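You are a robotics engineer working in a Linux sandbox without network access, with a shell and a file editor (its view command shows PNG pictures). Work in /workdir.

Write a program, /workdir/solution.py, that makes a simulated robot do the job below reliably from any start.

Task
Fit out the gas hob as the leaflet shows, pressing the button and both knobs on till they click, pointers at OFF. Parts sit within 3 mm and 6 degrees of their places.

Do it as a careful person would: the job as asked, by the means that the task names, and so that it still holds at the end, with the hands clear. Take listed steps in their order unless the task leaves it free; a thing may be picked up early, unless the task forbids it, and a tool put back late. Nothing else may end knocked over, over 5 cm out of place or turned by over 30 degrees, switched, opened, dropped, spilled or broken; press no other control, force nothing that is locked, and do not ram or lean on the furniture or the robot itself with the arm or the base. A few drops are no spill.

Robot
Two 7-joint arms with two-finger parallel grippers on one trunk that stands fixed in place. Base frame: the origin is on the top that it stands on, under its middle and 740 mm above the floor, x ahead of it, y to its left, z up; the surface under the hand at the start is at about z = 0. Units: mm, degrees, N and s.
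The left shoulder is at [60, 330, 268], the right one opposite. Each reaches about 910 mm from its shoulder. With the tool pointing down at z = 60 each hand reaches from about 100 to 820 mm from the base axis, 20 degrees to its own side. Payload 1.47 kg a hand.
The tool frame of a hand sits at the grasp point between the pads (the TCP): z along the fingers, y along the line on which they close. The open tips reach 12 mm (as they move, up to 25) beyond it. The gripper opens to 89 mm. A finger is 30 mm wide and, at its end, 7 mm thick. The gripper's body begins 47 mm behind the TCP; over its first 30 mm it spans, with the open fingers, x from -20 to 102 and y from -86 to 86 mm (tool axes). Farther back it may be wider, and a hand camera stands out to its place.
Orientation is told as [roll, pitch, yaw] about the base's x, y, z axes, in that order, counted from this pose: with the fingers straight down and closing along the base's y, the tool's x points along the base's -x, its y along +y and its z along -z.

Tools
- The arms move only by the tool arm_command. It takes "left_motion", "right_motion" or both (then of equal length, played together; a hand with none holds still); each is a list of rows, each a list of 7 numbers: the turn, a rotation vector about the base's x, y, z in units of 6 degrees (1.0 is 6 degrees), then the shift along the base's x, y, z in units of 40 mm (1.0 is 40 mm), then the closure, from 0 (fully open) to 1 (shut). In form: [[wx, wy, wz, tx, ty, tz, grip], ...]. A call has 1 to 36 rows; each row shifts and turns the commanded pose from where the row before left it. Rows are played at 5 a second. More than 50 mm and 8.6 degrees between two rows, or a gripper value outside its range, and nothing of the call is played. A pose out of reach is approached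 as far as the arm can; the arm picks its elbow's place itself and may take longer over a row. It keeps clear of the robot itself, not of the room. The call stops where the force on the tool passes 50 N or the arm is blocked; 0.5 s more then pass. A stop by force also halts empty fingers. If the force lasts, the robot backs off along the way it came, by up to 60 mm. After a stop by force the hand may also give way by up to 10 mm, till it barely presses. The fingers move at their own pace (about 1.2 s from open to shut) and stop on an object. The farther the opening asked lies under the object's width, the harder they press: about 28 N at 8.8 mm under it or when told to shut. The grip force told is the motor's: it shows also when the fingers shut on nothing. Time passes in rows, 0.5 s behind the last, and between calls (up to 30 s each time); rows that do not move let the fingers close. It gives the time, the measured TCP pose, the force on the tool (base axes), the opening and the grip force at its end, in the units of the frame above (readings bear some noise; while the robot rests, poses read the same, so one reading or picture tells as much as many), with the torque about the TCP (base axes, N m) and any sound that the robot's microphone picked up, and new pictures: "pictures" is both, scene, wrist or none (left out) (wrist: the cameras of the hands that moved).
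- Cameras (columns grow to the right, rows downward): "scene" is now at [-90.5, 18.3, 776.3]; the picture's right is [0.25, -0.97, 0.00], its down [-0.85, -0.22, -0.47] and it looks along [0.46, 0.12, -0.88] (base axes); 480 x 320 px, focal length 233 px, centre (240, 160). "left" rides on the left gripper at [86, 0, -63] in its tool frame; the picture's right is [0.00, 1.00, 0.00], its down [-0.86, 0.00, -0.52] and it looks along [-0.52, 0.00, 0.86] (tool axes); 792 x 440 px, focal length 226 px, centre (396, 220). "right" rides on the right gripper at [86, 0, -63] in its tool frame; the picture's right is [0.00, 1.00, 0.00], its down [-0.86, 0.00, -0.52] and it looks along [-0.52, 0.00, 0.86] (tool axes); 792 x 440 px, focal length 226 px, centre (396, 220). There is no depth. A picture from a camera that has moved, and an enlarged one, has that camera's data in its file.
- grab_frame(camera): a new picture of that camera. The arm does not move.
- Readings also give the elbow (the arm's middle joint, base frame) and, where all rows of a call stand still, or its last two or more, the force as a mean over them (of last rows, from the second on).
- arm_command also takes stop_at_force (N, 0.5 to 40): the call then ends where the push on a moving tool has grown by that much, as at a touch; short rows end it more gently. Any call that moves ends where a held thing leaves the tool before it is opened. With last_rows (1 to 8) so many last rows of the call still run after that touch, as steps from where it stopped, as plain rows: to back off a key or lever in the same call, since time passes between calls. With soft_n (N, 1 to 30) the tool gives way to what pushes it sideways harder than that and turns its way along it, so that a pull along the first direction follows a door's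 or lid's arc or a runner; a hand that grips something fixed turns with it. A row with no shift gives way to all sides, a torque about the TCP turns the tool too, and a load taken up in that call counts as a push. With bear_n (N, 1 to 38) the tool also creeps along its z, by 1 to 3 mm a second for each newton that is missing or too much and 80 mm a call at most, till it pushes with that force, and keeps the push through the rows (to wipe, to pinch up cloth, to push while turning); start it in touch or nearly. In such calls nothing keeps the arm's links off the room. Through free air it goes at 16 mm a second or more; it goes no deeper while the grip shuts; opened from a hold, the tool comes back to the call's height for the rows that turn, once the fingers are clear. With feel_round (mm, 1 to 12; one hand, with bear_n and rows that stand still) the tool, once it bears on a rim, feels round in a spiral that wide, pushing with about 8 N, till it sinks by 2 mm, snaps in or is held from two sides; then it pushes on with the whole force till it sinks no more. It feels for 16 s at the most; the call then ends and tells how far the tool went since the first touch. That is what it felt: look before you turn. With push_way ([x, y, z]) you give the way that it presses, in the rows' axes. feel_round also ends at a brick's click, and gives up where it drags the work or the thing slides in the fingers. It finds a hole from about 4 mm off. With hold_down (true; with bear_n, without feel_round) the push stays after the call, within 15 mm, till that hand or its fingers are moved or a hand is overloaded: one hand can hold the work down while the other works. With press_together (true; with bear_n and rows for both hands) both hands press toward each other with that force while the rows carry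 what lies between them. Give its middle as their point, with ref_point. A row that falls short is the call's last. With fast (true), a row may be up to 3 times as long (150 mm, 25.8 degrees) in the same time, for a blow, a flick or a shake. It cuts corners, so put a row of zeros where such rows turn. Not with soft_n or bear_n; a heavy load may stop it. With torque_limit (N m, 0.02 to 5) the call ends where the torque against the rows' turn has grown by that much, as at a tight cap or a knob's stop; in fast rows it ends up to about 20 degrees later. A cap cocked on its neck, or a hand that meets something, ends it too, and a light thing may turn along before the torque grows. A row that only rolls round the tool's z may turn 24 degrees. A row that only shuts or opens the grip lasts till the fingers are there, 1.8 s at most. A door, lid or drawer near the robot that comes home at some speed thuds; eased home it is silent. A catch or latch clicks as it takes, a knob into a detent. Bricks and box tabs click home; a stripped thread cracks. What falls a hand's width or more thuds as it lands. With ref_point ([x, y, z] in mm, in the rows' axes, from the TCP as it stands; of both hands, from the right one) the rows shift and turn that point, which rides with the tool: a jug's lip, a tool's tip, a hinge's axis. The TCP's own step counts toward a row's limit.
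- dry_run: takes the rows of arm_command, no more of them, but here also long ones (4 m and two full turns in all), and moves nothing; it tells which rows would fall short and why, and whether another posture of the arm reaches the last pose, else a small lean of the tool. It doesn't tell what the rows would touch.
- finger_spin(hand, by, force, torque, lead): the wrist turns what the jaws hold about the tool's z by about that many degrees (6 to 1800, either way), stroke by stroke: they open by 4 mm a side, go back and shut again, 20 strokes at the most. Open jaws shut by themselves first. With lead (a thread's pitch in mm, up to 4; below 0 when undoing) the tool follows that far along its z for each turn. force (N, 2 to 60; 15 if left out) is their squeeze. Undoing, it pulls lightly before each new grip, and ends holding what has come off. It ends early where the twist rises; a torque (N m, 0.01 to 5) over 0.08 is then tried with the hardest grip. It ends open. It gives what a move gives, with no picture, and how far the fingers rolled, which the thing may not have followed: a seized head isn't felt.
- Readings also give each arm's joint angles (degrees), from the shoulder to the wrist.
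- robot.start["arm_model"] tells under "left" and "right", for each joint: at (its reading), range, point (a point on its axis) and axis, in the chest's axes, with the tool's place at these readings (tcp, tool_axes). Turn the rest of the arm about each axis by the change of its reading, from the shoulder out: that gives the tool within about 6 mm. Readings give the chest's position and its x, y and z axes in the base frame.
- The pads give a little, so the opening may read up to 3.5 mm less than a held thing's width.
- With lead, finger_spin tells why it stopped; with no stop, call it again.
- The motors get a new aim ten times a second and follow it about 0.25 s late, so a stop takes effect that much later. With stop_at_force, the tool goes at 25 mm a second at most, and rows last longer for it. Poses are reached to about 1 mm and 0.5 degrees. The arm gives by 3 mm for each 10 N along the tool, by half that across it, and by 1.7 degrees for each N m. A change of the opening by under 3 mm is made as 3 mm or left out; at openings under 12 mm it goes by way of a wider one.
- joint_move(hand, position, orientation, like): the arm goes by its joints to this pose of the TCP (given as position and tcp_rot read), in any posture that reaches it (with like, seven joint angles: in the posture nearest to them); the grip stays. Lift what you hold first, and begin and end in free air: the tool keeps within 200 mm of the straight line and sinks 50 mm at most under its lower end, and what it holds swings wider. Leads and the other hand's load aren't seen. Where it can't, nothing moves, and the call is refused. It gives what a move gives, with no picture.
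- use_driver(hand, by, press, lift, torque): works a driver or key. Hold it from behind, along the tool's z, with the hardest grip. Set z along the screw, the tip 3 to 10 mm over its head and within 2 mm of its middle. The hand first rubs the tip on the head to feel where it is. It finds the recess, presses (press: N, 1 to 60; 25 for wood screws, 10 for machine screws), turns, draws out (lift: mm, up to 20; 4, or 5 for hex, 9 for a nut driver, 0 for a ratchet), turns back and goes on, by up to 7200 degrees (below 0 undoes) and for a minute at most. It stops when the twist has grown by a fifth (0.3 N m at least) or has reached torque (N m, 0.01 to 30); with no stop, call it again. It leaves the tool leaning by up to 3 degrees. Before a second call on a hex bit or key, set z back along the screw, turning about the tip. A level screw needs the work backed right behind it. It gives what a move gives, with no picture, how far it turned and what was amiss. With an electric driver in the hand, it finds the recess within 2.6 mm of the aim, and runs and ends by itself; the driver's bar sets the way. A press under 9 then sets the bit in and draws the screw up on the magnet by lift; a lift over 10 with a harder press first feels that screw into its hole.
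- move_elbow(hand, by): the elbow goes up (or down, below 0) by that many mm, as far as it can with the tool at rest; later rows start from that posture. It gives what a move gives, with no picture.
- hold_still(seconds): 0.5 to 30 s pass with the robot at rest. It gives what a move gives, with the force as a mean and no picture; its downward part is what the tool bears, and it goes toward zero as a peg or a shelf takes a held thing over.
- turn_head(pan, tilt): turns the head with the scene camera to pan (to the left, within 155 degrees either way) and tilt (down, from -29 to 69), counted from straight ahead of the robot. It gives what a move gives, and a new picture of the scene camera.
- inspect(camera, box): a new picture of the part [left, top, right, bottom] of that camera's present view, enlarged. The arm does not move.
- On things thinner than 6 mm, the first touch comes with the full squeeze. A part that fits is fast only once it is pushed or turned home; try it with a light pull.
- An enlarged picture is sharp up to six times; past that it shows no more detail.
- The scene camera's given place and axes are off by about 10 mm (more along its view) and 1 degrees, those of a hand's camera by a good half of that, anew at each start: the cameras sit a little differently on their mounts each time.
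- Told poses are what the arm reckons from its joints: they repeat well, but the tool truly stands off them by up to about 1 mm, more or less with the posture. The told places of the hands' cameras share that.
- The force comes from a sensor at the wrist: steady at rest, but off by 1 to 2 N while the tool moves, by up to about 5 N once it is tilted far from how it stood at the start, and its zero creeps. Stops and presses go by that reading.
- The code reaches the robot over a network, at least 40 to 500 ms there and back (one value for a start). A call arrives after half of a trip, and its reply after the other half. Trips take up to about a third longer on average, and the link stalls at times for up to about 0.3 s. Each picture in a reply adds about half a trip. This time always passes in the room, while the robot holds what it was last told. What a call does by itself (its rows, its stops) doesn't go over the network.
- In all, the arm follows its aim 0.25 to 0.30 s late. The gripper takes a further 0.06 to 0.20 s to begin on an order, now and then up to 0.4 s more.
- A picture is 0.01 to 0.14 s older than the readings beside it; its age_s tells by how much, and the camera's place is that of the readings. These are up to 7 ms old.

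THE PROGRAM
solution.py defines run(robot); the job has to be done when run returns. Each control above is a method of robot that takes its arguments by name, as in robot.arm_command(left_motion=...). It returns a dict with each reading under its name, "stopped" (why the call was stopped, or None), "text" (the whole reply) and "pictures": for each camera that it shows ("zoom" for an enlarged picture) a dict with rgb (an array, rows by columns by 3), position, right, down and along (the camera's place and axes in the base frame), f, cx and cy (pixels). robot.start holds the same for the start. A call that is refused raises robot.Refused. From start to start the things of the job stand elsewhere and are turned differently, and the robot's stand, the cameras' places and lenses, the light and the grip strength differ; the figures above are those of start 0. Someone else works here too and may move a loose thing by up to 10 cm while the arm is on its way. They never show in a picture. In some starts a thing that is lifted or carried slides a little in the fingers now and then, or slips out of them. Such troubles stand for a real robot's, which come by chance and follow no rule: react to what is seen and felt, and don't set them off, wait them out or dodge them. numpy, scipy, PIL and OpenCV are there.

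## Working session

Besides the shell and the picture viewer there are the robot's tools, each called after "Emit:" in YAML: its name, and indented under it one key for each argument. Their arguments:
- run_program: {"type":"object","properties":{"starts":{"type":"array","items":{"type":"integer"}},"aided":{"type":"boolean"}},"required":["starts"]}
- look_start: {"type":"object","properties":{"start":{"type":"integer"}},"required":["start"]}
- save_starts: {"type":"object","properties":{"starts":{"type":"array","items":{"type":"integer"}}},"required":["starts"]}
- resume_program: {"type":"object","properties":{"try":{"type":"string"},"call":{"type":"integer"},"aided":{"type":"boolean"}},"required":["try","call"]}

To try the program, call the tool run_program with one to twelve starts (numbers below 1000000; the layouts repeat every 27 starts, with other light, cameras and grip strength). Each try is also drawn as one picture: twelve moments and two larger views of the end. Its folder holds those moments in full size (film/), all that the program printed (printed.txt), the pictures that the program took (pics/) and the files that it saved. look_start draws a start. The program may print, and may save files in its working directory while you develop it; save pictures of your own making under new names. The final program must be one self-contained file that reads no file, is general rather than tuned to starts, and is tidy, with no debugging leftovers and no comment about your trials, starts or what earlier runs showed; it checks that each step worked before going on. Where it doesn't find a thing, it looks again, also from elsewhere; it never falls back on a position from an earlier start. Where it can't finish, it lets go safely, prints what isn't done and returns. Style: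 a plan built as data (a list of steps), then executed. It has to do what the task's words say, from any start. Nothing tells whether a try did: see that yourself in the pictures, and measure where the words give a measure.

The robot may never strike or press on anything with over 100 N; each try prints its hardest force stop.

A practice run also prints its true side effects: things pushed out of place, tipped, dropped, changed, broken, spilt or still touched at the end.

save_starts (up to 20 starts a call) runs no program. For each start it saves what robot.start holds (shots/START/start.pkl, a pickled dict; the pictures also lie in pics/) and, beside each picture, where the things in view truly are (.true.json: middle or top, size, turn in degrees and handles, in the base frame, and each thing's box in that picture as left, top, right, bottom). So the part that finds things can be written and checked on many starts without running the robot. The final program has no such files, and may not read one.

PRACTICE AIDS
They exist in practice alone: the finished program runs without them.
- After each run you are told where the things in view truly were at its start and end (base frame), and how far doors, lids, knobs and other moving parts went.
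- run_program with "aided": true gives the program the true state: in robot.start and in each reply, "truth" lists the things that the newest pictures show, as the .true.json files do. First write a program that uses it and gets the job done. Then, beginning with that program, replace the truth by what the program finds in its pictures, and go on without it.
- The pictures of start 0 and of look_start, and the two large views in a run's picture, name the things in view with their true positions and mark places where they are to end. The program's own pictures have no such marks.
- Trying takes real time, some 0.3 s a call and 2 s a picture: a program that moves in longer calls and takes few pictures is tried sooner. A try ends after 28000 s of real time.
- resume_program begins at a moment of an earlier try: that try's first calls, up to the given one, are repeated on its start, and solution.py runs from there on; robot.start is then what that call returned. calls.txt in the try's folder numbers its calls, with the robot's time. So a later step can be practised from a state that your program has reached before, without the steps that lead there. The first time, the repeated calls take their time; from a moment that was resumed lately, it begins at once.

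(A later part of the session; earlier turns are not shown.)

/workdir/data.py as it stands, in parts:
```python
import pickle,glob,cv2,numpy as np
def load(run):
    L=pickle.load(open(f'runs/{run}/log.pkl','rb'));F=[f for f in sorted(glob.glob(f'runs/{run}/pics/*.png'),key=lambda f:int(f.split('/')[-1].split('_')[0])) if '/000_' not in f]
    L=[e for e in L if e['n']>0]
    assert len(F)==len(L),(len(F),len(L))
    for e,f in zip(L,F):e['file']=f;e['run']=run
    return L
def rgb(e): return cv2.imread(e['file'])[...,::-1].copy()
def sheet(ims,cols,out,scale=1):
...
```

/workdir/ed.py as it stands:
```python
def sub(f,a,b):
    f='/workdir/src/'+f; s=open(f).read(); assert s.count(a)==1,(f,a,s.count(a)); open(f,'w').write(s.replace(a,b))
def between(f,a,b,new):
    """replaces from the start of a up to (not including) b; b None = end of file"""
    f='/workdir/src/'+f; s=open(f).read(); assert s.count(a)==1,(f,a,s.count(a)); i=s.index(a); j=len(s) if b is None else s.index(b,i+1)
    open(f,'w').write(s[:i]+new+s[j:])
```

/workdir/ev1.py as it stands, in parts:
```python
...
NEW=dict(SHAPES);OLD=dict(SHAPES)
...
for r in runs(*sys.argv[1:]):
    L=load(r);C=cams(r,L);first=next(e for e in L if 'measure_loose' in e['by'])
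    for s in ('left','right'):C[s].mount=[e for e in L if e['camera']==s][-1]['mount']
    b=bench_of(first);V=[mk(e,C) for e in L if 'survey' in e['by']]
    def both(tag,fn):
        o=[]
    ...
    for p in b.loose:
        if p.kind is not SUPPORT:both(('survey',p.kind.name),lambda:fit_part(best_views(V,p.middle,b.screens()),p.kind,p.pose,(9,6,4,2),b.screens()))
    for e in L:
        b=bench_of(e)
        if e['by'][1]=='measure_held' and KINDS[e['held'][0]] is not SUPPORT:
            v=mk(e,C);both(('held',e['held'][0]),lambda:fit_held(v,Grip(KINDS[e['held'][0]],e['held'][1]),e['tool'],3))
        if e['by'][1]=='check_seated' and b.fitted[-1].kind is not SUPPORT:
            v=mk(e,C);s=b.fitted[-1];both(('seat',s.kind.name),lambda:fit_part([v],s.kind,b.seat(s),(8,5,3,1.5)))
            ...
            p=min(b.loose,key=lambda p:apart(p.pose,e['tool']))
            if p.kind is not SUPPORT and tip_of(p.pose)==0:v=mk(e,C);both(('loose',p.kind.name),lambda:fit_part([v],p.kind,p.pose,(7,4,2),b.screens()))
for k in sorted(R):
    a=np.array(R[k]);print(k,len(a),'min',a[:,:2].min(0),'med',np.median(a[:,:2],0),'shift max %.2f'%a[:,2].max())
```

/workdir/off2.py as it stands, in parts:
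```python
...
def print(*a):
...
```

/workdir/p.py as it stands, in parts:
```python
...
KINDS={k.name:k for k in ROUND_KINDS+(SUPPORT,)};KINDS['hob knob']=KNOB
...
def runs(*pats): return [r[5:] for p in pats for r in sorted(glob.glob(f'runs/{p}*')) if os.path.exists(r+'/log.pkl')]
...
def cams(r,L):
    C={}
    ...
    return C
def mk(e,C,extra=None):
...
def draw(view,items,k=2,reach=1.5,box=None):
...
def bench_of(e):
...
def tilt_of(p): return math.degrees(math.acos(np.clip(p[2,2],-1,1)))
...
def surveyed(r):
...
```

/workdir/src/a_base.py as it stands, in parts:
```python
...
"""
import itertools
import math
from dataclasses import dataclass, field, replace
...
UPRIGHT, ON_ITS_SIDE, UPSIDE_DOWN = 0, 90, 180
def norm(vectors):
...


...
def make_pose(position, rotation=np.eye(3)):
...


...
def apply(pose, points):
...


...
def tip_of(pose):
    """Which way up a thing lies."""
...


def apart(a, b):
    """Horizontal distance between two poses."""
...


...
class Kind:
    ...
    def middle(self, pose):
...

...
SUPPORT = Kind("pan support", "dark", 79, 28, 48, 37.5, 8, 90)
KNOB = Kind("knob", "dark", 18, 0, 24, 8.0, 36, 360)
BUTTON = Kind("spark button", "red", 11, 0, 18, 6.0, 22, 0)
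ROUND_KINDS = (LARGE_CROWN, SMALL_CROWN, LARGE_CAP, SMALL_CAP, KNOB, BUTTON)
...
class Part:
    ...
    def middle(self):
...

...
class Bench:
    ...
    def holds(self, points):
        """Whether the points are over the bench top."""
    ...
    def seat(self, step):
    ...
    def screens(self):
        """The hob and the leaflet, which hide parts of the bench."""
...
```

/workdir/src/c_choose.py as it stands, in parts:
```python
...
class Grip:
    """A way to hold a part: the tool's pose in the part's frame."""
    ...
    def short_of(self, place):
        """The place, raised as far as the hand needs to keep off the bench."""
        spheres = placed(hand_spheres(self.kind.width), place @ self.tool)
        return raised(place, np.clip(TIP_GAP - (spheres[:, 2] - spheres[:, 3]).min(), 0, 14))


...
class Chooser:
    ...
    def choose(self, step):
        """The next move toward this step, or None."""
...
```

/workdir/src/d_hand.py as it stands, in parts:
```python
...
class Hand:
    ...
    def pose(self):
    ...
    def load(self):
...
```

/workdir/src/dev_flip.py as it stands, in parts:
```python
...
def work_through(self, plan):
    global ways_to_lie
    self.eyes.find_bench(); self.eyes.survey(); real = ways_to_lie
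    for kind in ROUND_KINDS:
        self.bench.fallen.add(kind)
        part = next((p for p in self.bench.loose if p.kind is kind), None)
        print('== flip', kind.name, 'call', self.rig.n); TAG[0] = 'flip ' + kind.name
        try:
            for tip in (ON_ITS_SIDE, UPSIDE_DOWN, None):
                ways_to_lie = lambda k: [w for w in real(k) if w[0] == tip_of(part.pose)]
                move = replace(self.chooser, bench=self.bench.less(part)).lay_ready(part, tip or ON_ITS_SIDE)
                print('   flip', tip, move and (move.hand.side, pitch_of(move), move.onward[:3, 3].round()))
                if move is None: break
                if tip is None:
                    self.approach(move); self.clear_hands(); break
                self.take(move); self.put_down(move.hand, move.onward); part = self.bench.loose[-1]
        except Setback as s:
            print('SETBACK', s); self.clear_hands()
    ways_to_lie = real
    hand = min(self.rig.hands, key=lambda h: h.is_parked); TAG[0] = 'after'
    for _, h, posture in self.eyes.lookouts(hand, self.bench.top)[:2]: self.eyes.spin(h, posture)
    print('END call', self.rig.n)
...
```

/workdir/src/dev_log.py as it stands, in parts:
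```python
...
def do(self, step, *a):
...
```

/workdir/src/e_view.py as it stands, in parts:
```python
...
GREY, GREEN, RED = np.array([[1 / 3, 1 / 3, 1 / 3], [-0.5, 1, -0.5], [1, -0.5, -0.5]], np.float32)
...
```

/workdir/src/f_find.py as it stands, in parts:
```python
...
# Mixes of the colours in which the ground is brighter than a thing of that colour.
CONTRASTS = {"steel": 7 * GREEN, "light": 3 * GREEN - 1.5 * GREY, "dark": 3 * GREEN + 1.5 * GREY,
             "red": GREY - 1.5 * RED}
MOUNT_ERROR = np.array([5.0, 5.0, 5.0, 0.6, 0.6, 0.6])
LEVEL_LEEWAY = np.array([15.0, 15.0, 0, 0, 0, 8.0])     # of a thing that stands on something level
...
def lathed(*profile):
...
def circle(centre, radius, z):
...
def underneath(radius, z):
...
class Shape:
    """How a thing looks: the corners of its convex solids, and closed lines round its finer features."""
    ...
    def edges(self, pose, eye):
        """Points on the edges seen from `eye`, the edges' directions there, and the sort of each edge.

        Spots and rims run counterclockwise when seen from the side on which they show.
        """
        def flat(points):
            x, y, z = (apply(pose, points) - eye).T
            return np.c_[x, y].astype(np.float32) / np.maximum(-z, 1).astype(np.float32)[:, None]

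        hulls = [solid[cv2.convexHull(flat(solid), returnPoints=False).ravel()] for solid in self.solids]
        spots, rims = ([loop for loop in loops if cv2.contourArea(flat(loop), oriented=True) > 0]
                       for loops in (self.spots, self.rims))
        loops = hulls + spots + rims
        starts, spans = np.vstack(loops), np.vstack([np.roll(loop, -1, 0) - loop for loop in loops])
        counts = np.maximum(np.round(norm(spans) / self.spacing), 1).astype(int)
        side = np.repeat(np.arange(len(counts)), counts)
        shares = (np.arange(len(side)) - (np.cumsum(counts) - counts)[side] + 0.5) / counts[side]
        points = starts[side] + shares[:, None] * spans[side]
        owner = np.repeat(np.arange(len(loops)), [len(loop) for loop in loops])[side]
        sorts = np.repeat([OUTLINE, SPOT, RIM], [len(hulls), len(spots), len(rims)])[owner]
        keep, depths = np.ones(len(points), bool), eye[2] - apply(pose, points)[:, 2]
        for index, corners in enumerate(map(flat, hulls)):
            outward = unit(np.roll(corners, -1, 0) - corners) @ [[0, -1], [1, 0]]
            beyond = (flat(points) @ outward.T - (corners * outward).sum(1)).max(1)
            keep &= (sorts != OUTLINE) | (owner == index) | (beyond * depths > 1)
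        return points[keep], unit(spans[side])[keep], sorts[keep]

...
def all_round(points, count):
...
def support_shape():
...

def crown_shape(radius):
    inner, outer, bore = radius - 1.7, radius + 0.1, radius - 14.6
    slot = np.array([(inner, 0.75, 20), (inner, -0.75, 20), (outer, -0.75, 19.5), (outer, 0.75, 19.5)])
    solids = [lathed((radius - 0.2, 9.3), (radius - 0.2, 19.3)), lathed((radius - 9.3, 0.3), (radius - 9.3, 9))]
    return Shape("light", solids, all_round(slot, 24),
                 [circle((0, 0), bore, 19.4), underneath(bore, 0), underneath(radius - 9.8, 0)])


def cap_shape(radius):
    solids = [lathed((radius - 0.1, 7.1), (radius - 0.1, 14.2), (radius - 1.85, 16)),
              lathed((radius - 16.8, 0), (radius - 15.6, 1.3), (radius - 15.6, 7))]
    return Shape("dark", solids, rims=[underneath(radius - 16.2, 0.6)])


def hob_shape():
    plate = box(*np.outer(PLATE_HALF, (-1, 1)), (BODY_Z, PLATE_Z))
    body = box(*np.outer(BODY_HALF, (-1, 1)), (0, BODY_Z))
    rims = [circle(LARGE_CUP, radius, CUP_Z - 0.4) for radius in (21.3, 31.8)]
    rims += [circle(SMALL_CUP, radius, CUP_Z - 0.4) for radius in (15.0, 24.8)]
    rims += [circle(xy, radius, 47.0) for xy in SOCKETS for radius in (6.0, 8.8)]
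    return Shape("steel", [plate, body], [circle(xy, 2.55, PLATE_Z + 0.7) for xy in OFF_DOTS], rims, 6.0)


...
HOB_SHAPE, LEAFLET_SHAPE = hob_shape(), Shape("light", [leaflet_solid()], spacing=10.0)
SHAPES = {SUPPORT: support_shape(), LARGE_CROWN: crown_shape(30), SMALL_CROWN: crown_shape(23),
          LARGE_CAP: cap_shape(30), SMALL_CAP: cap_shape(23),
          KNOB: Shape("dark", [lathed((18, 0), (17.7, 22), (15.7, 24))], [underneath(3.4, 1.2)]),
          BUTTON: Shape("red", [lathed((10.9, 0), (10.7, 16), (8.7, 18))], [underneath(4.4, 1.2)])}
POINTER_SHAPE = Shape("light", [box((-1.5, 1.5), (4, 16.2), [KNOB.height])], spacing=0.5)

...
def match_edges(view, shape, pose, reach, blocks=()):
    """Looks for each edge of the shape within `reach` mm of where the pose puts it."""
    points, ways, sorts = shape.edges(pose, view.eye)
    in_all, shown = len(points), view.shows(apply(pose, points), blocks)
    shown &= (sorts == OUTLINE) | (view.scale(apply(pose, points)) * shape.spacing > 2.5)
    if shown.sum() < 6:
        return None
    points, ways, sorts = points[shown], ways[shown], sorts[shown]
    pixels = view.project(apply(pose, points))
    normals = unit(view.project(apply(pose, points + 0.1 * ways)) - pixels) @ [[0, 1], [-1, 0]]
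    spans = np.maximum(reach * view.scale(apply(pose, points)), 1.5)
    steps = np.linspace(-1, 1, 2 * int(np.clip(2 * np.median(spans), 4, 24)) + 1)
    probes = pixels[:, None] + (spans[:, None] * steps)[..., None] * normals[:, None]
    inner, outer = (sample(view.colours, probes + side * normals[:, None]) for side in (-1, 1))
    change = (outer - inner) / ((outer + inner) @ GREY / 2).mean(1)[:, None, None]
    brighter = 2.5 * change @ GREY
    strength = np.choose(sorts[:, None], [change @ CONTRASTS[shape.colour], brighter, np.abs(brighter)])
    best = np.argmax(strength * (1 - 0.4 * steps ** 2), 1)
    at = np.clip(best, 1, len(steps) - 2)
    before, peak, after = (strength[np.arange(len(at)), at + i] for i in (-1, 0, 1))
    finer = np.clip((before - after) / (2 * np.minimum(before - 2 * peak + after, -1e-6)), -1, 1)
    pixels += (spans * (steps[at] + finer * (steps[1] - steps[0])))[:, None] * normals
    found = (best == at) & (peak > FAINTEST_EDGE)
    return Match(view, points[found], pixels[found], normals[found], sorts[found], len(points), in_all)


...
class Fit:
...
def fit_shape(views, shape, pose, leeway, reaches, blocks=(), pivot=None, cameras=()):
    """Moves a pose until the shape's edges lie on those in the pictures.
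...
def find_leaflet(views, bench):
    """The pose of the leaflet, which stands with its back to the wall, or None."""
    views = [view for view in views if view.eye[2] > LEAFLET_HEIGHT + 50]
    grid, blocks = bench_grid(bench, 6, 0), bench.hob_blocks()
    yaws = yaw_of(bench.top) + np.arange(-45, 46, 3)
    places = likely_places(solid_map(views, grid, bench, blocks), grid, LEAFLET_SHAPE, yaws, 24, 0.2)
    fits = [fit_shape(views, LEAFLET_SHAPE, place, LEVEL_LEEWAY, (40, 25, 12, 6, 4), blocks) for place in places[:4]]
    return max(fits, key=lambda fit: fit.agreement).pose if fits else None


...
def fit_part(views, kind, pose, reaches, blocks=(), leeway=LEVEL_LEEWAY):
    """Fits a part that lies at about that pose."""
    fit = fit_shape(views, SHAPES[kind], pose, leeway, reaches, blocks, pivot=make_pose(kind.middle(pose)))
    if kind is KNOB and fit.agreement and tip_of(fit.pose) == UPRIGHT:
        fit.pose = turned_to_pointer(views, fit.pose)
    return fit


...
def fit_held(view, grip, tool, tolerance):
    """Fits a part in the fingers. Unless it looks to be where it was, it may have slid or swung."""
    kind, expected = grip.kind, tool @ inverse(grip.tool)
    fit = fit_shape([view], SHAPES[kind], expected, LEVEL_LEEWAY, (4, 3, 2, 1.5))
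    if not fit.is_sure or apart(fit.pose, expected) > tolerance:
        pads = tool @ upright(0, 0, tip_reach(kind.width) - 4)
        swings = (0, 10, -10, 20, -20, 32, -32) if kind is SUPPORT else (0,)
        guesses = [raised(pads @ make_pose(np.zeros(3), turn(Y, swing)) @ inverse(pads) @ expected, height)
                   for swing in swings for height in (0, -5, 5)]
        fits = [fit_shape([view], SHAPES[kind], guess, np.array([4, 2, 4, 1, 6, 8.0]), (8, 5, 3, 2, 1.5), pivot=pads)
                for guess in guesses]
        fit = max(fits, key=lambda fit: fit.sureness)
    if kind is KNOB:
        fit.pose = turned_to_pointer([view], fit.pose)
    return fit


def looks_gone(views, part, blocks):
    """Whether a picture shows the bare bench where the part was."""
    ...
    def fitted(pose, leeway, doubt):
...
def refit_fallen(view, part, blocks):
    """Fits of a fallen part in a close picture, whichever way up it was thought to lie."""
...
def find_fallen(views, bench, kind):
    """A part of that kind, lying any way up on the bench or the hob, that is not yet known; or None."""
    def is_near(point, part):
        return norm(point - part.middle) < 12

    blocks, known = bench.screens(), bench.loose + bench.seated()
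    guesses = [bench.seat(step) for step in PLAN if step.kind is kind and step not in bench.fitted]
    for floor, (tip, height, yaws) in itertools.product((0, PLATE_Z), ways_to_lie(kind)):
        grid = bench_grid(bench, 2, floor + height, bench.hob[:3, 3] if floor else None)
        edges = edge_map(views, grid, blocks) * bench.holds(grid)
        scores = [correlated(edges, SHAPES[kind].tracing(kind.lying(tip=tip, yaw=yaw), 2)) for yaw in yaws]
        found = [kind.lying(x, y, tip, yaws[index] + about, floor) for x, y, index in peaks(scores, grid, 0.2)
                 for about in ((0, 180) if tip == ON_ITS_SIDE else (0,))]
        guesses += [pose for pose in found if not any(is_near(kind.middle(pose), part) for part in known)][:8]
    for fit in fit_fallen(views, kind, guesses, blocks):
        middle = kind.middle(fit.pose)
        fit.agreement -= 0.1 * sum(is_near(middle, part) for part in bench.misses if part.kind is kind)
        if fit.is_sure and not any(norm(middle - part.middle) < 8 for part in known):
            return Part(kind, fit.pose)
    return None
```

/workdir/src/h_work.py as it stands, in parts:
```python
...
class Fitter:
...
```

View /workdir/v/a.png

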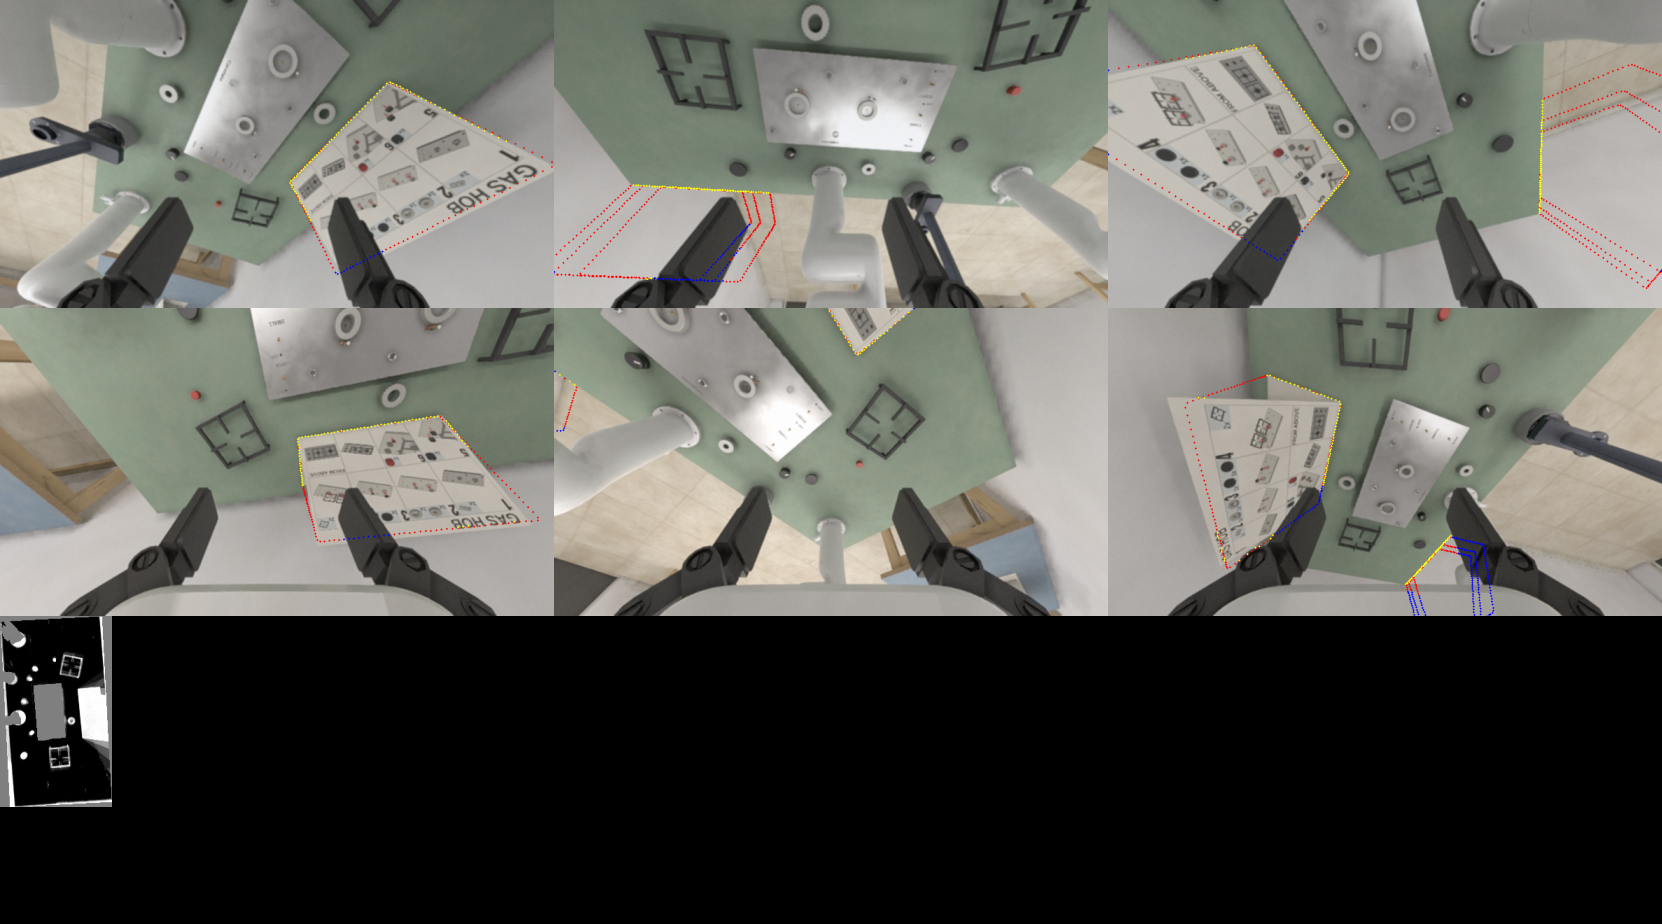

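```bash
cd /workdir && cat > x.py <<'EOF'
from ed import *
f='f_find.py'
sub(f,'''    fits = [fit_shape(views, LEAFLET_SHAPE, place, LEVEL_LEEWAY, (40, 25, 12, 6, 4), blocks) for place in places[:4]]
''','''    places = [place for place in places if bench.holds(apply(place, circle((0, 40), 80, 0))).all()][:4]
    fits = [fit_shape(views, LEAFLET_SHAPE, place, LEVEL_LEEWAY, (40, 25, 12, 6, 4), blocks) for place in places]
''')
between(f,'def crown_shape(','def cap_shape','''def crown_shape(radius, tip):
    """Its plumb faces mirror the bench, so only those that look up make the outline."""
    inner, outer, bore, spigot = radius - 1.7, radius + 0.1, radius - 14.6, radius - 9.4
    slot = np.array([(inner, 0.75, 20), (inner, -0.75, 20), (outer, -0.75, 19.5), (outer, 0.75, 19.5)])
    top, bottom = (radius - 0.2, 19.3), (radius - 0.2, 9.5)
    solids = {UPRIGHT: [lathed(top)], UPSIDE_DOWN: [lathed(bottom)],
              ON_ITS_SIDE: [lathed(top, bottom), lathed((spigot, 0.3), (spigot, 9))]}
    rims = [circle((0, 0), bore, 19.4), underneath(bore, 0), underneath(spigot, 0.3)]
    return Shape("light", solids[tip], all_round(slot, 24) if tip == UPRIGHT else (), rims)


''')
between(f,'SHAPES = {SUPPORT','POINTER_SHAPE =','')
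sub(f,'''def hob_shape():''','''@functools.cache
def shape_of(kind, tip=UPRIGHT):
    if kind is SUPPORT:
        return support_shape()
    if kind in (KNOB, BUTTON):
        radius, height, bore = kind.radius, kind.height, 3.4 if kind is KNOB else 4.4
        solid = lathed((radius, 0), (radius - 0.3, height - 2), (radius - 2.3, height))
        return Shape(kind.colour, [solid], [underneath(bore, 1.2)])
    return crown_shape(kind.radius, tip) if kind.colour == "light" else cap_shape(kind.radius)


def hob_shape():''')
sub('a_base.py','import itertools\n','import functools\nimport itertools\n')
sub(f,'fit_shape(views, SHAPES[kind], pose, leeway, reaches, blocks, pivot=make_pose(kind.middle(pose)))','''fit_shape(views, shape_of(kind, tip_of(pose)), pose, leeway, reaches, blocks,
                    pivot=make_pose(kind.middle(pose)))''')
sub(f,'SHAPES[kind].tracing','shape_of(kind, tip).tracing')
s=open('src/'+f).read().replace('SHAPES[kind]','shape_of(kind)');open('src/'+f,'w').write(s)
sub(f,'''if cv2.contourArea(flat(loop), oriented=True) > 0]
                       for loops in (self.spots, self.rims))''','''if faces_eye(flat(loop))] for loops in (self.spots, self.rims))''')
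sub(f,'''        hulls = [solid[cv2''','''        def faces_eye(loop):
            return cv2.contourArea(loop, oriented=True) > 0.02 * cv2.arcLength(loop, closed=True) ** 2

        hulls = [solid[cv2''')
EOF
python3 x.py && cat > ev2.py <<'EOF'
# attitudes in the close pictures of fallen parts
from p import *
for r in runs(*sys.argv[1:]):
    L=load(r);C=cams(r,L)
    for i,e in enumerate(L):
        if e['by'][:2]!=['zoomed','measure_loose']:continue
        C[e['camera']].mount=e['mount'];b=bench_of(e);v=mk(e,C)
        p=min(b.loose,key=lambda p:apart(p.pose,e['tool']));t0=time.time()
        fits=refit_fallen(v,p,b.screens());shown=[]
        for f in fits:
            if all(f.pose[:3,2]@g.pose[:3,2]<.7 for g in shown):shown.append(f)
        T=[(t['centre'],t.get('tilt')) for t in e['truth'] or [] if 'centre' in t and norm(np.array(t['centre'])-p.middle)<45]
        if fits and len(sys.argv)>1 and tilt_of(fits[0].pose)<1 and (len(shown)<2 or shown[0].sureness+2*shown[0].markings-shown[1].sureness-2*shown[1].markings>.12) and not(T and T[0][1]):continue
        print(r,i,p.kind.name,T,*[f'{p.kind.middle(f.pose).round()} t{tilt_of(f.pose):.0f} {f.sureness:.2f}+{2*f.markings:.2f};' for f in shown[:2]],'%.1fs'%(time.time()-t0))
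EOF
python3 ev2.py 024 025 026 027
```

```text
024_start0 47 knob [([527.0, -66.0, 18.0], 90)] [527. -65.  18.] t90 1.00+0.00; [527. -65.  18.] t90 0.87+0.00; 0.2s
024_start0 49 knob [([527.0, -66.0, 18.0], 90)] [527. -65.  18.] t90 1.00+0.00; [527. -65.  18.] t90 0.87+0.00; 0.2s
024_start0 51 knob [([526.0, -70.0, 12.0], 180)] [526. -71.  12.] t180 1.00+0.34; [526. -71.  16.] t1 0.90+0.00; 0.2s
024_start0 53 knob [([526.0, -70.0, 12.0], 180)] [526. -71.  12.] t180 0.97+0.28; [526. -71.  16.] t1 0.90+0.00; 0.2s
024_start0 55 spark button [([234.0, -216.0, 9.0], 0)] [ 234. -217.    9.] t0 1.00+0.00; [ 236. -213.   11.] t90 0.92+0.00; 0.2s
024_start3 42 spark button [([239.0, -200.0, 9.0], 0)] [ 239. -199.    9.] t0 1.00+0.00; [ 239. -201.   11.] t90 0.76+0.12; 0.2s
025_start0 48 knob [([526.0, -71.0, 18.0], 90)] [525. -70.  18.] t90 1.00+0.00; [525. -70.  18.] t90 0.87+0.00; 0.2s
025_start0 50 knob [([526.0, -71.0, 18.0], 90)] [525. -70.  18.] t90 1.00+0.00; [525. -70.  18.] t90 0.90+0.00; 0.2s
025_start0 52 knob [([527.0, -70.0, 12.0], 180)] [528. -70.  12.] t180 1.00+0.34; [528. -70.  16.] t1 0.90+0.00; 0.2s
025_start0 54 knob [([527.0, -70.0, 12.0], 180)] [528. -70.  12.] t180 0.95+0.24; [528. -70.  15.] t1 0.90+0.00; 0.2s
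025_start3 30 small burner crown [([156.0, -165.0, 23.0], 90)] [ 157. -166.   19.] t88 0.59+0.00; [ 154. -170.   23.] t90 0.51+0.00; 0.2s
025_start3 44 spark button [([239.0, -200.0, 9.0], 0)] [ 239. -199.    9.] t0 1.00+0.00; [ 239. -201.   11.] t90 0.76+0.12; 0.2s
026_start0 43 small burner cap [([145.0, -154.0, 23.0], 90)] [ 146. -154.   23.] t90 0.91+0.25; [ 151. -154.   23.] t90 0.98+0.00; 0.2s
026_start0 45 small burner cap [([145.0, -154.0, 23.0], 90)] [ 145. -154.   23.] t90 1.00+0.00; [ 150. -154.   23.] t90 0.80+0.00; 0.2s
026_start0 47 small burner cap [([145.0, -154.0, 23.0], 90)] [ 144. -154.   23.] t90 0.96+0.00; [ 149. -154.   23.] t90 0.77+0.00; 0.2s
026_start0 50 knob [([149.0, 568.0, 12.0], 0)] [149. 568.  12.] t0 1.00+0.00; [149. 568.  12.] t180 0.87+0.03; 0.2s
026_start0 52 knob [([149.0, 568.0, 12.0], 0)] [149. 568.  12.] t0 1.00+0.00; [149. 568.  12.] t180 0.87+0.03; 0.2s
026_start3 30 small burner crown [([156.0, -165.0, 23.0], 90)] [ 157. -166.   23.] t90 0.60+0.58; 0.2s
027_start1 96 knob [] [401. 672.  12.] t180 0.86+0.22; [400. 671.  12.] t0 0.89+0.00; 0.2s
027_start1 98 knob [] [401. 671.  12.] t180 0.83+0.25; [402. 672.  12.] t0 0.87+0.00; 0.2s
027_start1 100 knob [] [401. 671.  12.] t180 0.89+0.28; [402. 673.  12.] t0 0.90+0.00; 0.2s
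027_start1 102 knob [] [401. 672.  12.] t180 0.86+0.25; [400. 671.  12.] t0 0.90+0.00; 0.2s
027_start1 104 knob [] [401. 672.  12.] t180 0.86+0.25; [402. 671.  12.] t0 0.92+0.00; 0.2s
027_start1 106 knob [] [401. 672.  12.] t180 0.90+0.25; [400. 671.  12.] t0 0.92+0.00; 0.2s
027_start1 108 knob [] [401. 672.  12.] t180 0.88+0.25; [401. 670.  12.] t0 0.92+0.00; 0.2s
027_start1 110 knob [] [401. 671.  12.] t180 0.93+0.25; [402. 672.  12.] t0 0.85+0.00; 0.2s
027_start1 112 knob [] [401. 671.  12.] t180 1.00+0.28; [401. 672.  12.] t0 0.98+0.00; 0.2s
027_start1 114 knob [] [401. 671.  12.] t180 0.97+0.22; [401. 671.  15.] t3 0.90+0.00; 0.2s
027_start1 116 knob [] [411. 681.  18.] t87 0.82+0.00; [411. 681.  17.] t92 0.73+0.00; 0.2s
027_start1 118 knob [] [410. 680.  18.] t90 1.00+0.27; [411. 682.  18.] t90 1.00+0.00; 0.2s
027_start1 120 knob [] [410. 679.  18.] t90 0.92+0.19; [411. 681.  18.] t90 0.97+0.00; 0.2s
027_start1 126 knob [] [492. 840.  12.] t180 0.81+0.22; [490. 841.  12.] t0 0.82+0.00; 0.2s
027_start1 128 knob [] [492. 840.  12.] t180 0.86+0.25; [491. 840.  12.] t0 0.89+0.00; 0.2s
027_start1 130 knob [] [492. 840.  12.] t180 0.88+0.28; [491. 842.  12.] t0 0.89+0.00; 0.2s
027_start1 132 knob [] [492. 840.  12.] t180 0.81+0.25; [491. 839.  12.] t0 0.77+0.00; 0.2s
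027_start1 134 knob [] [492. 840.  12.] t180 1.00+0.28; [492. 840.  12.] t0 0.97+0.00; 0.2s
027_start1 136 knob [] [491. 840.  12.] t180 0.94+0.17; [491. 840.  15.] t2 0.90+0.00; 0.2s
027_start1 142 knob [] [521. 683.  12.] t0 0.87+0.00; [521. 684.  12.] t180 0.74+0.03; 0.2s
```

```bash
cd /workdir && python3 - <<'EOF'
s=open('ev1.py').read()
i=s.index('NEW=');j=s.index('R=coll')
s=s[:i]+'''OLD={k:shape_of(k) for k in ROUND_KINDS+(SUPPORT,)};NEW=dict(OLD);SHAPES={}
shape_of=lambda k,t=0:SHAPES[k]
for k in (KNOB,BUTTON): NEW[k]=replace(OLD[k],rims=[circle((0,0),k.radius-1.3,k.height-1)])
'''+s[j:]
s=s.replace('''    L=load(r);C=cams(r,L);first=next(e for e in L if 'measure_loose' in e['by'])
    for s in ('left','right'):C[s].mount=[e for e in L if e['camera']==s][-1]['mount']
    b=bench_of(first);V=[mk(e,C) for e in L if 'survey' in e['by']]
''','    L,C,b,V=surveyed(r)\n').replace("for k in sorted(R):","for k in sorted(k for k in R if OLD[KINDS[k[1]]] is not NEW[KINDS[k[1]]]):")
open('ev1.py','w').write(s)
EOF
python3 ev1.py 027; sed -i 's/k.radius-1.3,k.height-1)/k.radius-.3,k.height-2)/' ev1.py; python3 ev1.py 027
```

```text
('held', 'knob') 50 min [0.55 0.55] med [0.93 0.93] shift max 0.00
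('held', 'spark button') 24 min [0.91 0.91] med [0.98 0.98] shift max 0.00
('loose', 'knob') 38 min [0.7 0.7] med [0.9 0.9] shift max 0.00
('loose', 'spark button') 12 min [0.95 0.95] med [1. 1.] shift max 0.00
('seat', 'knob') 24 min [0.77 0.77] med [0.84 0.84] shift max 0.00
('seat', 'spark button') 12 min [0.79 0.79] med [0.84 0.84] shift max 0.00
('survey', 'knob') 12 min [0.81 0.81] med [0.95 0.95] shift max 0.00
('survey', 'spark button') 6 min [0.92 0.92] med [0.97 0.97] shift max 0.00
('held', 'knob') 50 min [0.55 0.55] med [0.93 0.93] shift max 0.00
('held', 'spark button') 24 min [0.91 0.91] med [0.98 0.98] shift max 0.00
('loose', 'knob') 38 min [0.7 0.7] med [0.9 0.9] shift max 0.00
('loose', 'spark button') 12 min [0.95 0.95] med [1. 1.] shift max 0.00
('seat', 'knob') 24 min [0.77 0.77] med [0.84 0.84] shift max 0.00
('seat', 'spark button') 12 min [0.79 0.79] med [0.84 0.84] shift max 0.00
('survey', 'knob') 12 min [0.81 0.81] med [0.95 0.95] shift max 0.00
('survey', 'spark button') 6 min [0.92 0.92] med [0.97 0.97] shift max 0.00
```

```bash
cd /workdir && sed -i 's/^shape_of=lambda/import p as P;P.shape_of=lambda/' ev1.py && python3 ev1.py 027; sed -i 's/k.radius-.3,k.height-2)/k.radius-2.3,k.height)/' ev1.py; python3 ev1.py 027; cat > x.py <<'EOF'
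from p import *
r='027_start20';L,C,b,V=surveyed(r);ims=[]
for i in (62,63,64,67):
    e=L[i]
    if e['held'] is None:continue
    v=mk(e,C);f=fit_held(v,Grip(KINDS[e['held'][0]],e['held'][1]),e['tool'],3);print(i,e['by'][:3],f.agreement,f.in_sight)
    ims.append(draw(v,[(shape_of(KINDS[e['held'][0]]),f.pose)],1))
for i,e in enumerate(L):
    if e['by'][1]=='check_seated' and e['fitted'][-1] in(6,8):
        v=mk(e,C);b=bench_of(e);s=b.fitted[-1];f=fit_part([v],s.kind,b.seat(s),(8,5,3,1.5));ims.append(draw(v,[(shape_of(s.kind),f.pose)],1))
sheet(ims[-6:],3,'v/a.png',.65)
EOF
python3 x.py
```

```text
('held', 'knob') 50 min [0.55 0.61] med [0.93 0.88] shift max 1.04
('held', 'spark button') 24 min [0.91 0.8 ] med [0.98 0.94] shift max 0.07
('loose', 'knob') 38 min [0.7  0.66] med [0.9  0.86] shift max 0.32
('loose', 'spark button') 12 min [0.95 0.76] med [1.   0.89] shift max 0.23
('seat', 'knob') 24 min [0.77 0.77] med [0.84 0.84] shift max 0.10
('seat', 'spark button') 12 min [0.79 0.81] med [0.84 0.84] shift max 0.05
('survey', 'knob') 12 min [0.81 0.81] med [0.95 0.95] shift max 0.08
('survey', 'spark button') 6 min [0.92 0.92] med [0.97 0.97] shift max 0.00
('held', 'knob') 50 min [0.55 0.7 ] med [0.93 0.89] shift max 1.03
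('held', 'spark button') 24 min [0.91 0.89] med [0.98 0.96] shift max 0.44
('loose', 'knob') 38 min [0.7  0.57] med [0.9  0.72] shift max 0.46
('loose', 'spark button') 12 min [0.95 0.79] med [1.   0.86] shift max 0.14
('seat', 'knob') 24 min [0.77 0.72] med [0.84 0.8 ] shift max 0.07
('seat', 'spark button') 12 min [0.79 0.72] med [0.84 0.76] shift max 0.03
('survey', 'knob') 12 min [0.81 0.81] med [0.95 0.95] shift max 0.20
('survey', 'spark button') 6 min [0.92 0.92] med [0.97 0.97] shift max 0.00
62 ['wide', 'measure_hob', 'fit'] 0.7487437185929648 0.6791808873720137
63 ['zoomed', 'measure_held', 'fit'] 0.7563451776649748 0.6723549488054608
67 ['zoomed', 'measure_held', 'take'] 0.5454545454545454 0.6875
```

View /workdir/v/a.png

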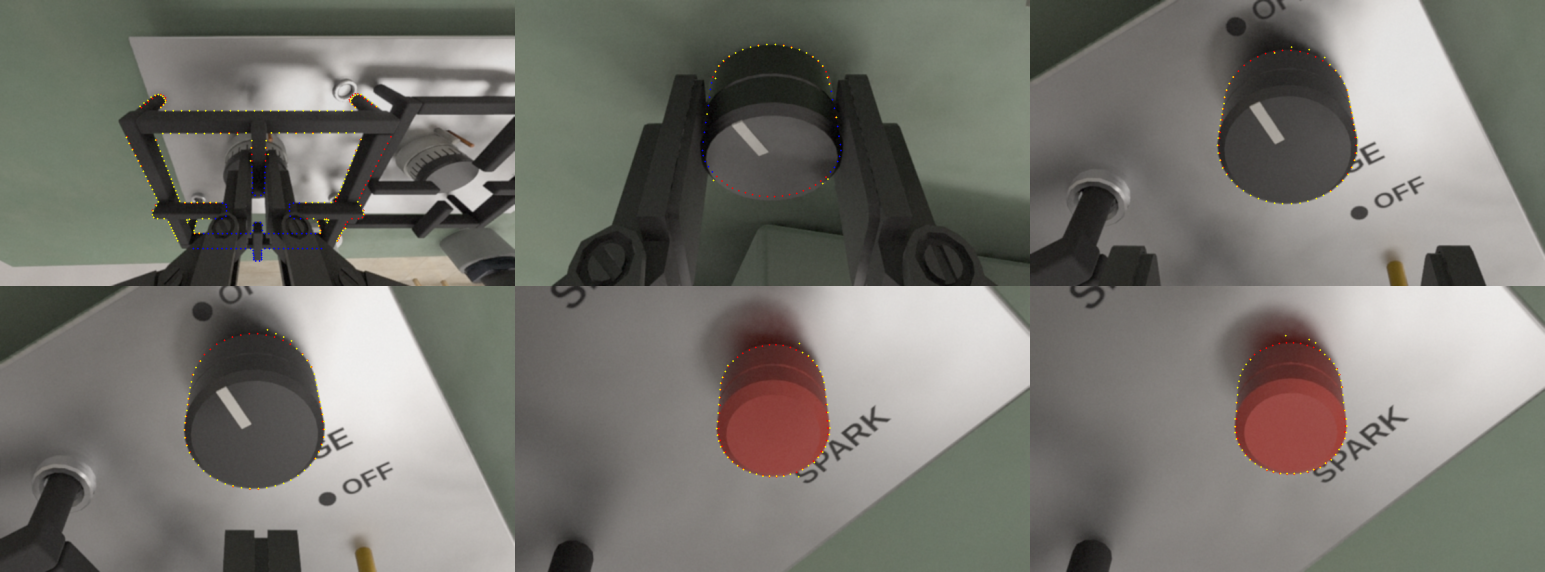

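```bash
cd /workdir && cat > x.py <<'EOF'
from ed import *
f='f_find.py'
between(f,'CONTRASTS = ','MOUNT_ERROR','''CONTRASTS = {"steel": [7 * GREEN], "light": [3 * GREEN - 1.5 * GREY], "dark": [3 * GREEN + 1.5 * GREY],
             "red": [GREY - 1.5 * RED]}
''')
sub(f,'''    brighter = 2.5 * change @ GREY
    strength = np.choose(sorts[:, None], [change @ CONTRASTS[shape.colour], brighter, np.abs(brighter)])''','''    contrast, brighter = np.inner(change, CONTRASTS[shape.colour]).max(-1), 2.5 * change @ GREY
    strength = np.choose(sorts[:, None], [contrast, brighter, np.abs(brighter)])''')
between(f,'    if kind in (KNOB, BUTTON):','    return crown_shape(','''    if kind is KNOB:
        return Shape("dark", [lathed((18, 0), (17.7, 22), (15.7, 24))], [underneath(3.4, 1.2)])
    if kind is BUTTON:
        return Shape("red", [lathed((10.9, 0), (10.7, 16), (8.7, 18))], [underneath(4.4, 1.2)],
                     [circle((0, 0), 10.7, 16)])
''')
s=open('ev1.py').read()
i=s.index('OLD=');j=s.index('R=coll')
s=s[:i]+'''OLD=dict(CONTRASTS);NEW=dict(OLD);SHAPES=CONTRASTS
for k in ('dark','light'):NEW[k]=OLD[k]+[float(os.environ.get('G',5))*GREEN]
'''+s[j:]
s=s.replace("sorted(k for k in R if OLD[KINDS[k[1]]] is not NEW[KINDS[k[1]]])","sorted(k for k in R if 'button' not in k[1])").replace(" and KINDS[e['held'][0]] is not SUPPORT","").replace(" and b.fitted[-1].kind is not SUPPORT","").replace("if p.kind is not SUPPORT and ","if ").replace("if p.kind is not SUPPORT:","if 1:")
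open('ev1.py','w').write(s)
EOF
python3 x.py; python3 ev1.py 027
```

```text
('held', 'knob') 50 min [0.55 0.71] med [0.93 0.94] shift max 0.91
('held', 'large burner cap') 26 min [0.71 0.8 ] med [0.91 0.93] shift max 0.09
('held', 'large burner crown') 26 min [0.67 0.67] med [0.8 0.8] shift max 0.01
('held', 'pan support') 49 min [0.64 0.64] med [0.88 0.88] shift max 0.29
('held', 'small burner cap') 29 min [0.75 0.79] med [0.94 0.95] shift max 0.05
('held', 'small burner crown') 24 min [0.62 0.62] med [0.78 0.78] shift max 0.00
('loose', 'knob') 38 min [0.7  0.84] med [0.9  0.92] shift max 0.12
('loose', 'large burner cap') 14 min [0.81 0.79] med [0.85 0.83] shift max 0.14
('loose', 'large burner crown') 14 min [0.74 0.74] med [0.79 0.79] shift max 0.00
('loose', 'pan support') 26 min [0.82 0.82] med [0.95 0.95] shift max 0.02
('loose', 'small burner cap') 18 min [0.78 0.78] med [0.9  0.89] shift max 0.03
('loose', 'small burner crown') 12 min [0.69 0.69] med [0.8 0.8] shift max 0.00
('seat', 'knob') 24 min [0.77 0.77] med [0.84 0.85] shift max 0.02
('seat', 'large burner cap') 6 min [0.93 0.93] med [0.94 0.94] shift max 0.01
('seat', 'large burner crown') 6 min [0.73 0.73] med [0.76 0.76] shift max 0.00
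('seat', 'pan support') 12 min [0.84 0.84] med [0.88 0.88] shift max 0.01
('seat', 'small burner cap') 6 min [0.85 0.85] med [0.95 0.95] shift max 0.00
('seat', 'small burner crown') 6 min [0.71 0.71] med [0.77 0.77] shift max 0.00
('survey', 'knob') 12 min [0.81 0.88] med [0.95 0.97] shift max 0.41
('survey', 'large burner cap') 6 min [0.81 0.82] med [0.98 0.98] shift max 0.18
('survey', 'large burner crown') 6 min [0.75 0.75] med [0.77 0.77] shift max 0.00
('survey', 'pan support') 12 min [0.93 0.93] med [0.98 0.98] shift max 0.01
('survey', 'small burner cap') 6 min [0.78 0.78] med [0.92 0.92] shift max 0.00
('survey', 'small burner crown') 6 min [0.68 0.68] med [0.77 0.77] shift max 0.00
```

```bash
cd /workdir && cat > x.py <<'EOF'
from ed import *
f='f_find.py'
sub(f,'''             "red": [GREY - 1.5 * RED]}''','''             "glossy": [3 * GREEN + 1.5 * GREY, 5 * GREEN], "red": [GREY - 1.5 * RED]}''')
sub(f,'Shape("dark", [lathed((18, 0)','Shape("glossy", [lathed((18, 0)')
sub('c_choose.py',".min(), 0, 14))",".min(), 0, 16))")
d='dev_flip.py'
between(d,"    hand = min(self.rig.hands",None,'''    self.bench.loose = [p for p in self.bench.loose if p.kind is SUPPORT]
    print('END call', self.rig.n)
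    for step in plan: self.do(step)
Fitter.work_through = work_through
''')
sub(d,"for tip in (ON_ITS_SIDE, UPSIDE_DOWN, None):","for tip in (ON_ITS_SIDE, UPSIDE_DOWN):")
between(d,"                if tip is None:","                self.take","")
EOF
python3 x.py; python3 build.py log flip; python3 -c "import solution"
```

```text
(no output)
```

Emit:
run_program:
  starts: [0,3]
  aided: true

```text
start 0: the program ran to its end; ended at 836 s after 419 calls; force stops 0; side effects: none; picture: runs/028_start0/film.png
truly, at the start (base frame, mm): gas hob middle [306.0, 206.0, 33.0], turned -89.0 degrees; large burner crown middle [173.0, 491.0, 10.0], turned -77.0 degrees; large burner cap middle [315.0, 646.0, 8.0], turned 74.0 degrees; pan support middle [492.0, 572.0, 24.0], turned 42.0 degrees; small burner crown middle [127.0, -104.0, 10.0], turned 141.0 degrees; small burner cap middle [113.0, -200.0, 8.0], turned -56.0 degrees; pan support middle [399.0, -222.0, 24.0], turned 4.0 degrees; hob knob middle [393.0, -72.0, 12.0], turned 6.0 degrees; spark button middle [234.0, -216.0, 9.0], turned 167.0 degrees; gas hob leaflet middle [661.0, 216.0, 133.0], turned -90.0 degrees
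truly, at the end (base frame, mm): gas hob middle [308.0, 216.0, 33.0], turned -89.0 degrees; large burner crown middle [258.0, 522.0, 30.0], turned 150.0 degrees; large burner cap middle [326.0, 656.0, 8.0], turned 60.0 degrees; pan support middle [492.0, 572.0, 24.0], turned 42.0 degrees; small burner crown middle [222.0, -92.0, 23.0], turned -149.0 degrees; small burner cap middle [144.0, -154.0, 8.0], turned 61.0 degrees; pan support middle [482.0, -266.0, 24.0], turned 3.0 degrees; hob knob middle [151.0, 584.0, 18.0], turned -30.0 degrees; hob knob middle [393.0, -72.0, 12.0], turned 6.0 degrees; spark button middle [248.0, -240.0, 11.0], turned 86.0 degrees

start 3: the program ran to its end; ended at 4552 s after 1757 calls; force stops 0; side effects: none; picture: runs/028_start3/film.png
truly, at the start (base frame, mm): gas hob middle [324.0, 105.0, 33.0], turned -86.0 degrees; large burner cap middle [56.0, 133.0, 8.0], turned 143.0 degrees; pan support middle [487.0, 480.0, 24.0], turned -148.0 degrees; small burner crown middle [93.0, -127.0, 10.0], turned -85.0 degrees; small burner cap middle [218.0, -255.0, 8.0], turned -90.0 degrees; pan support middle [482.0, -246.0, 24.0], turned 110.0 degrees; hob knob middle [156.0, 258.0, 12.0], turned -71.0 degrees; hob knob middle [332.0, -268.0, 12.0], turned -31.0 degrees; spark button middle [239.0, -200.0, 9.0], turned -22.0 degrees; gas hob leaflet middle [659.0, 106.0, 133.0], turned -91.0 degrees
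truly, at the end (base frame, mm): gas hob middle [328.0, 107.0, 33.0], turned -86.0 degrees; large burner crown middle [173.0, 566.0, 30.0], turned 149.0 degrees; large burner cap middle [97.0, -18.0, 8.0], turned -127.0 degrees; pan support middle [487.0, 480.0, 24.0], turned -148.0 degrees; small burner crown middle [343.0, -368.0, 22.0], turned -90.0 degrees; small burner cap middle [284.0, -454.0, 8.0], turned -3.0 degrees; pan support middle [482.0, -246.0, 24.0], turned 110.0 degrees; hob knob middle [156.0, 258.0, 12.0], turned -71.0 degrees; hob knob middle [332.0, -268.0, 12.0], turned -31.0 degrees; spark button middle [304.0, -190.0, 11.0], turned -154.0 degrees
```

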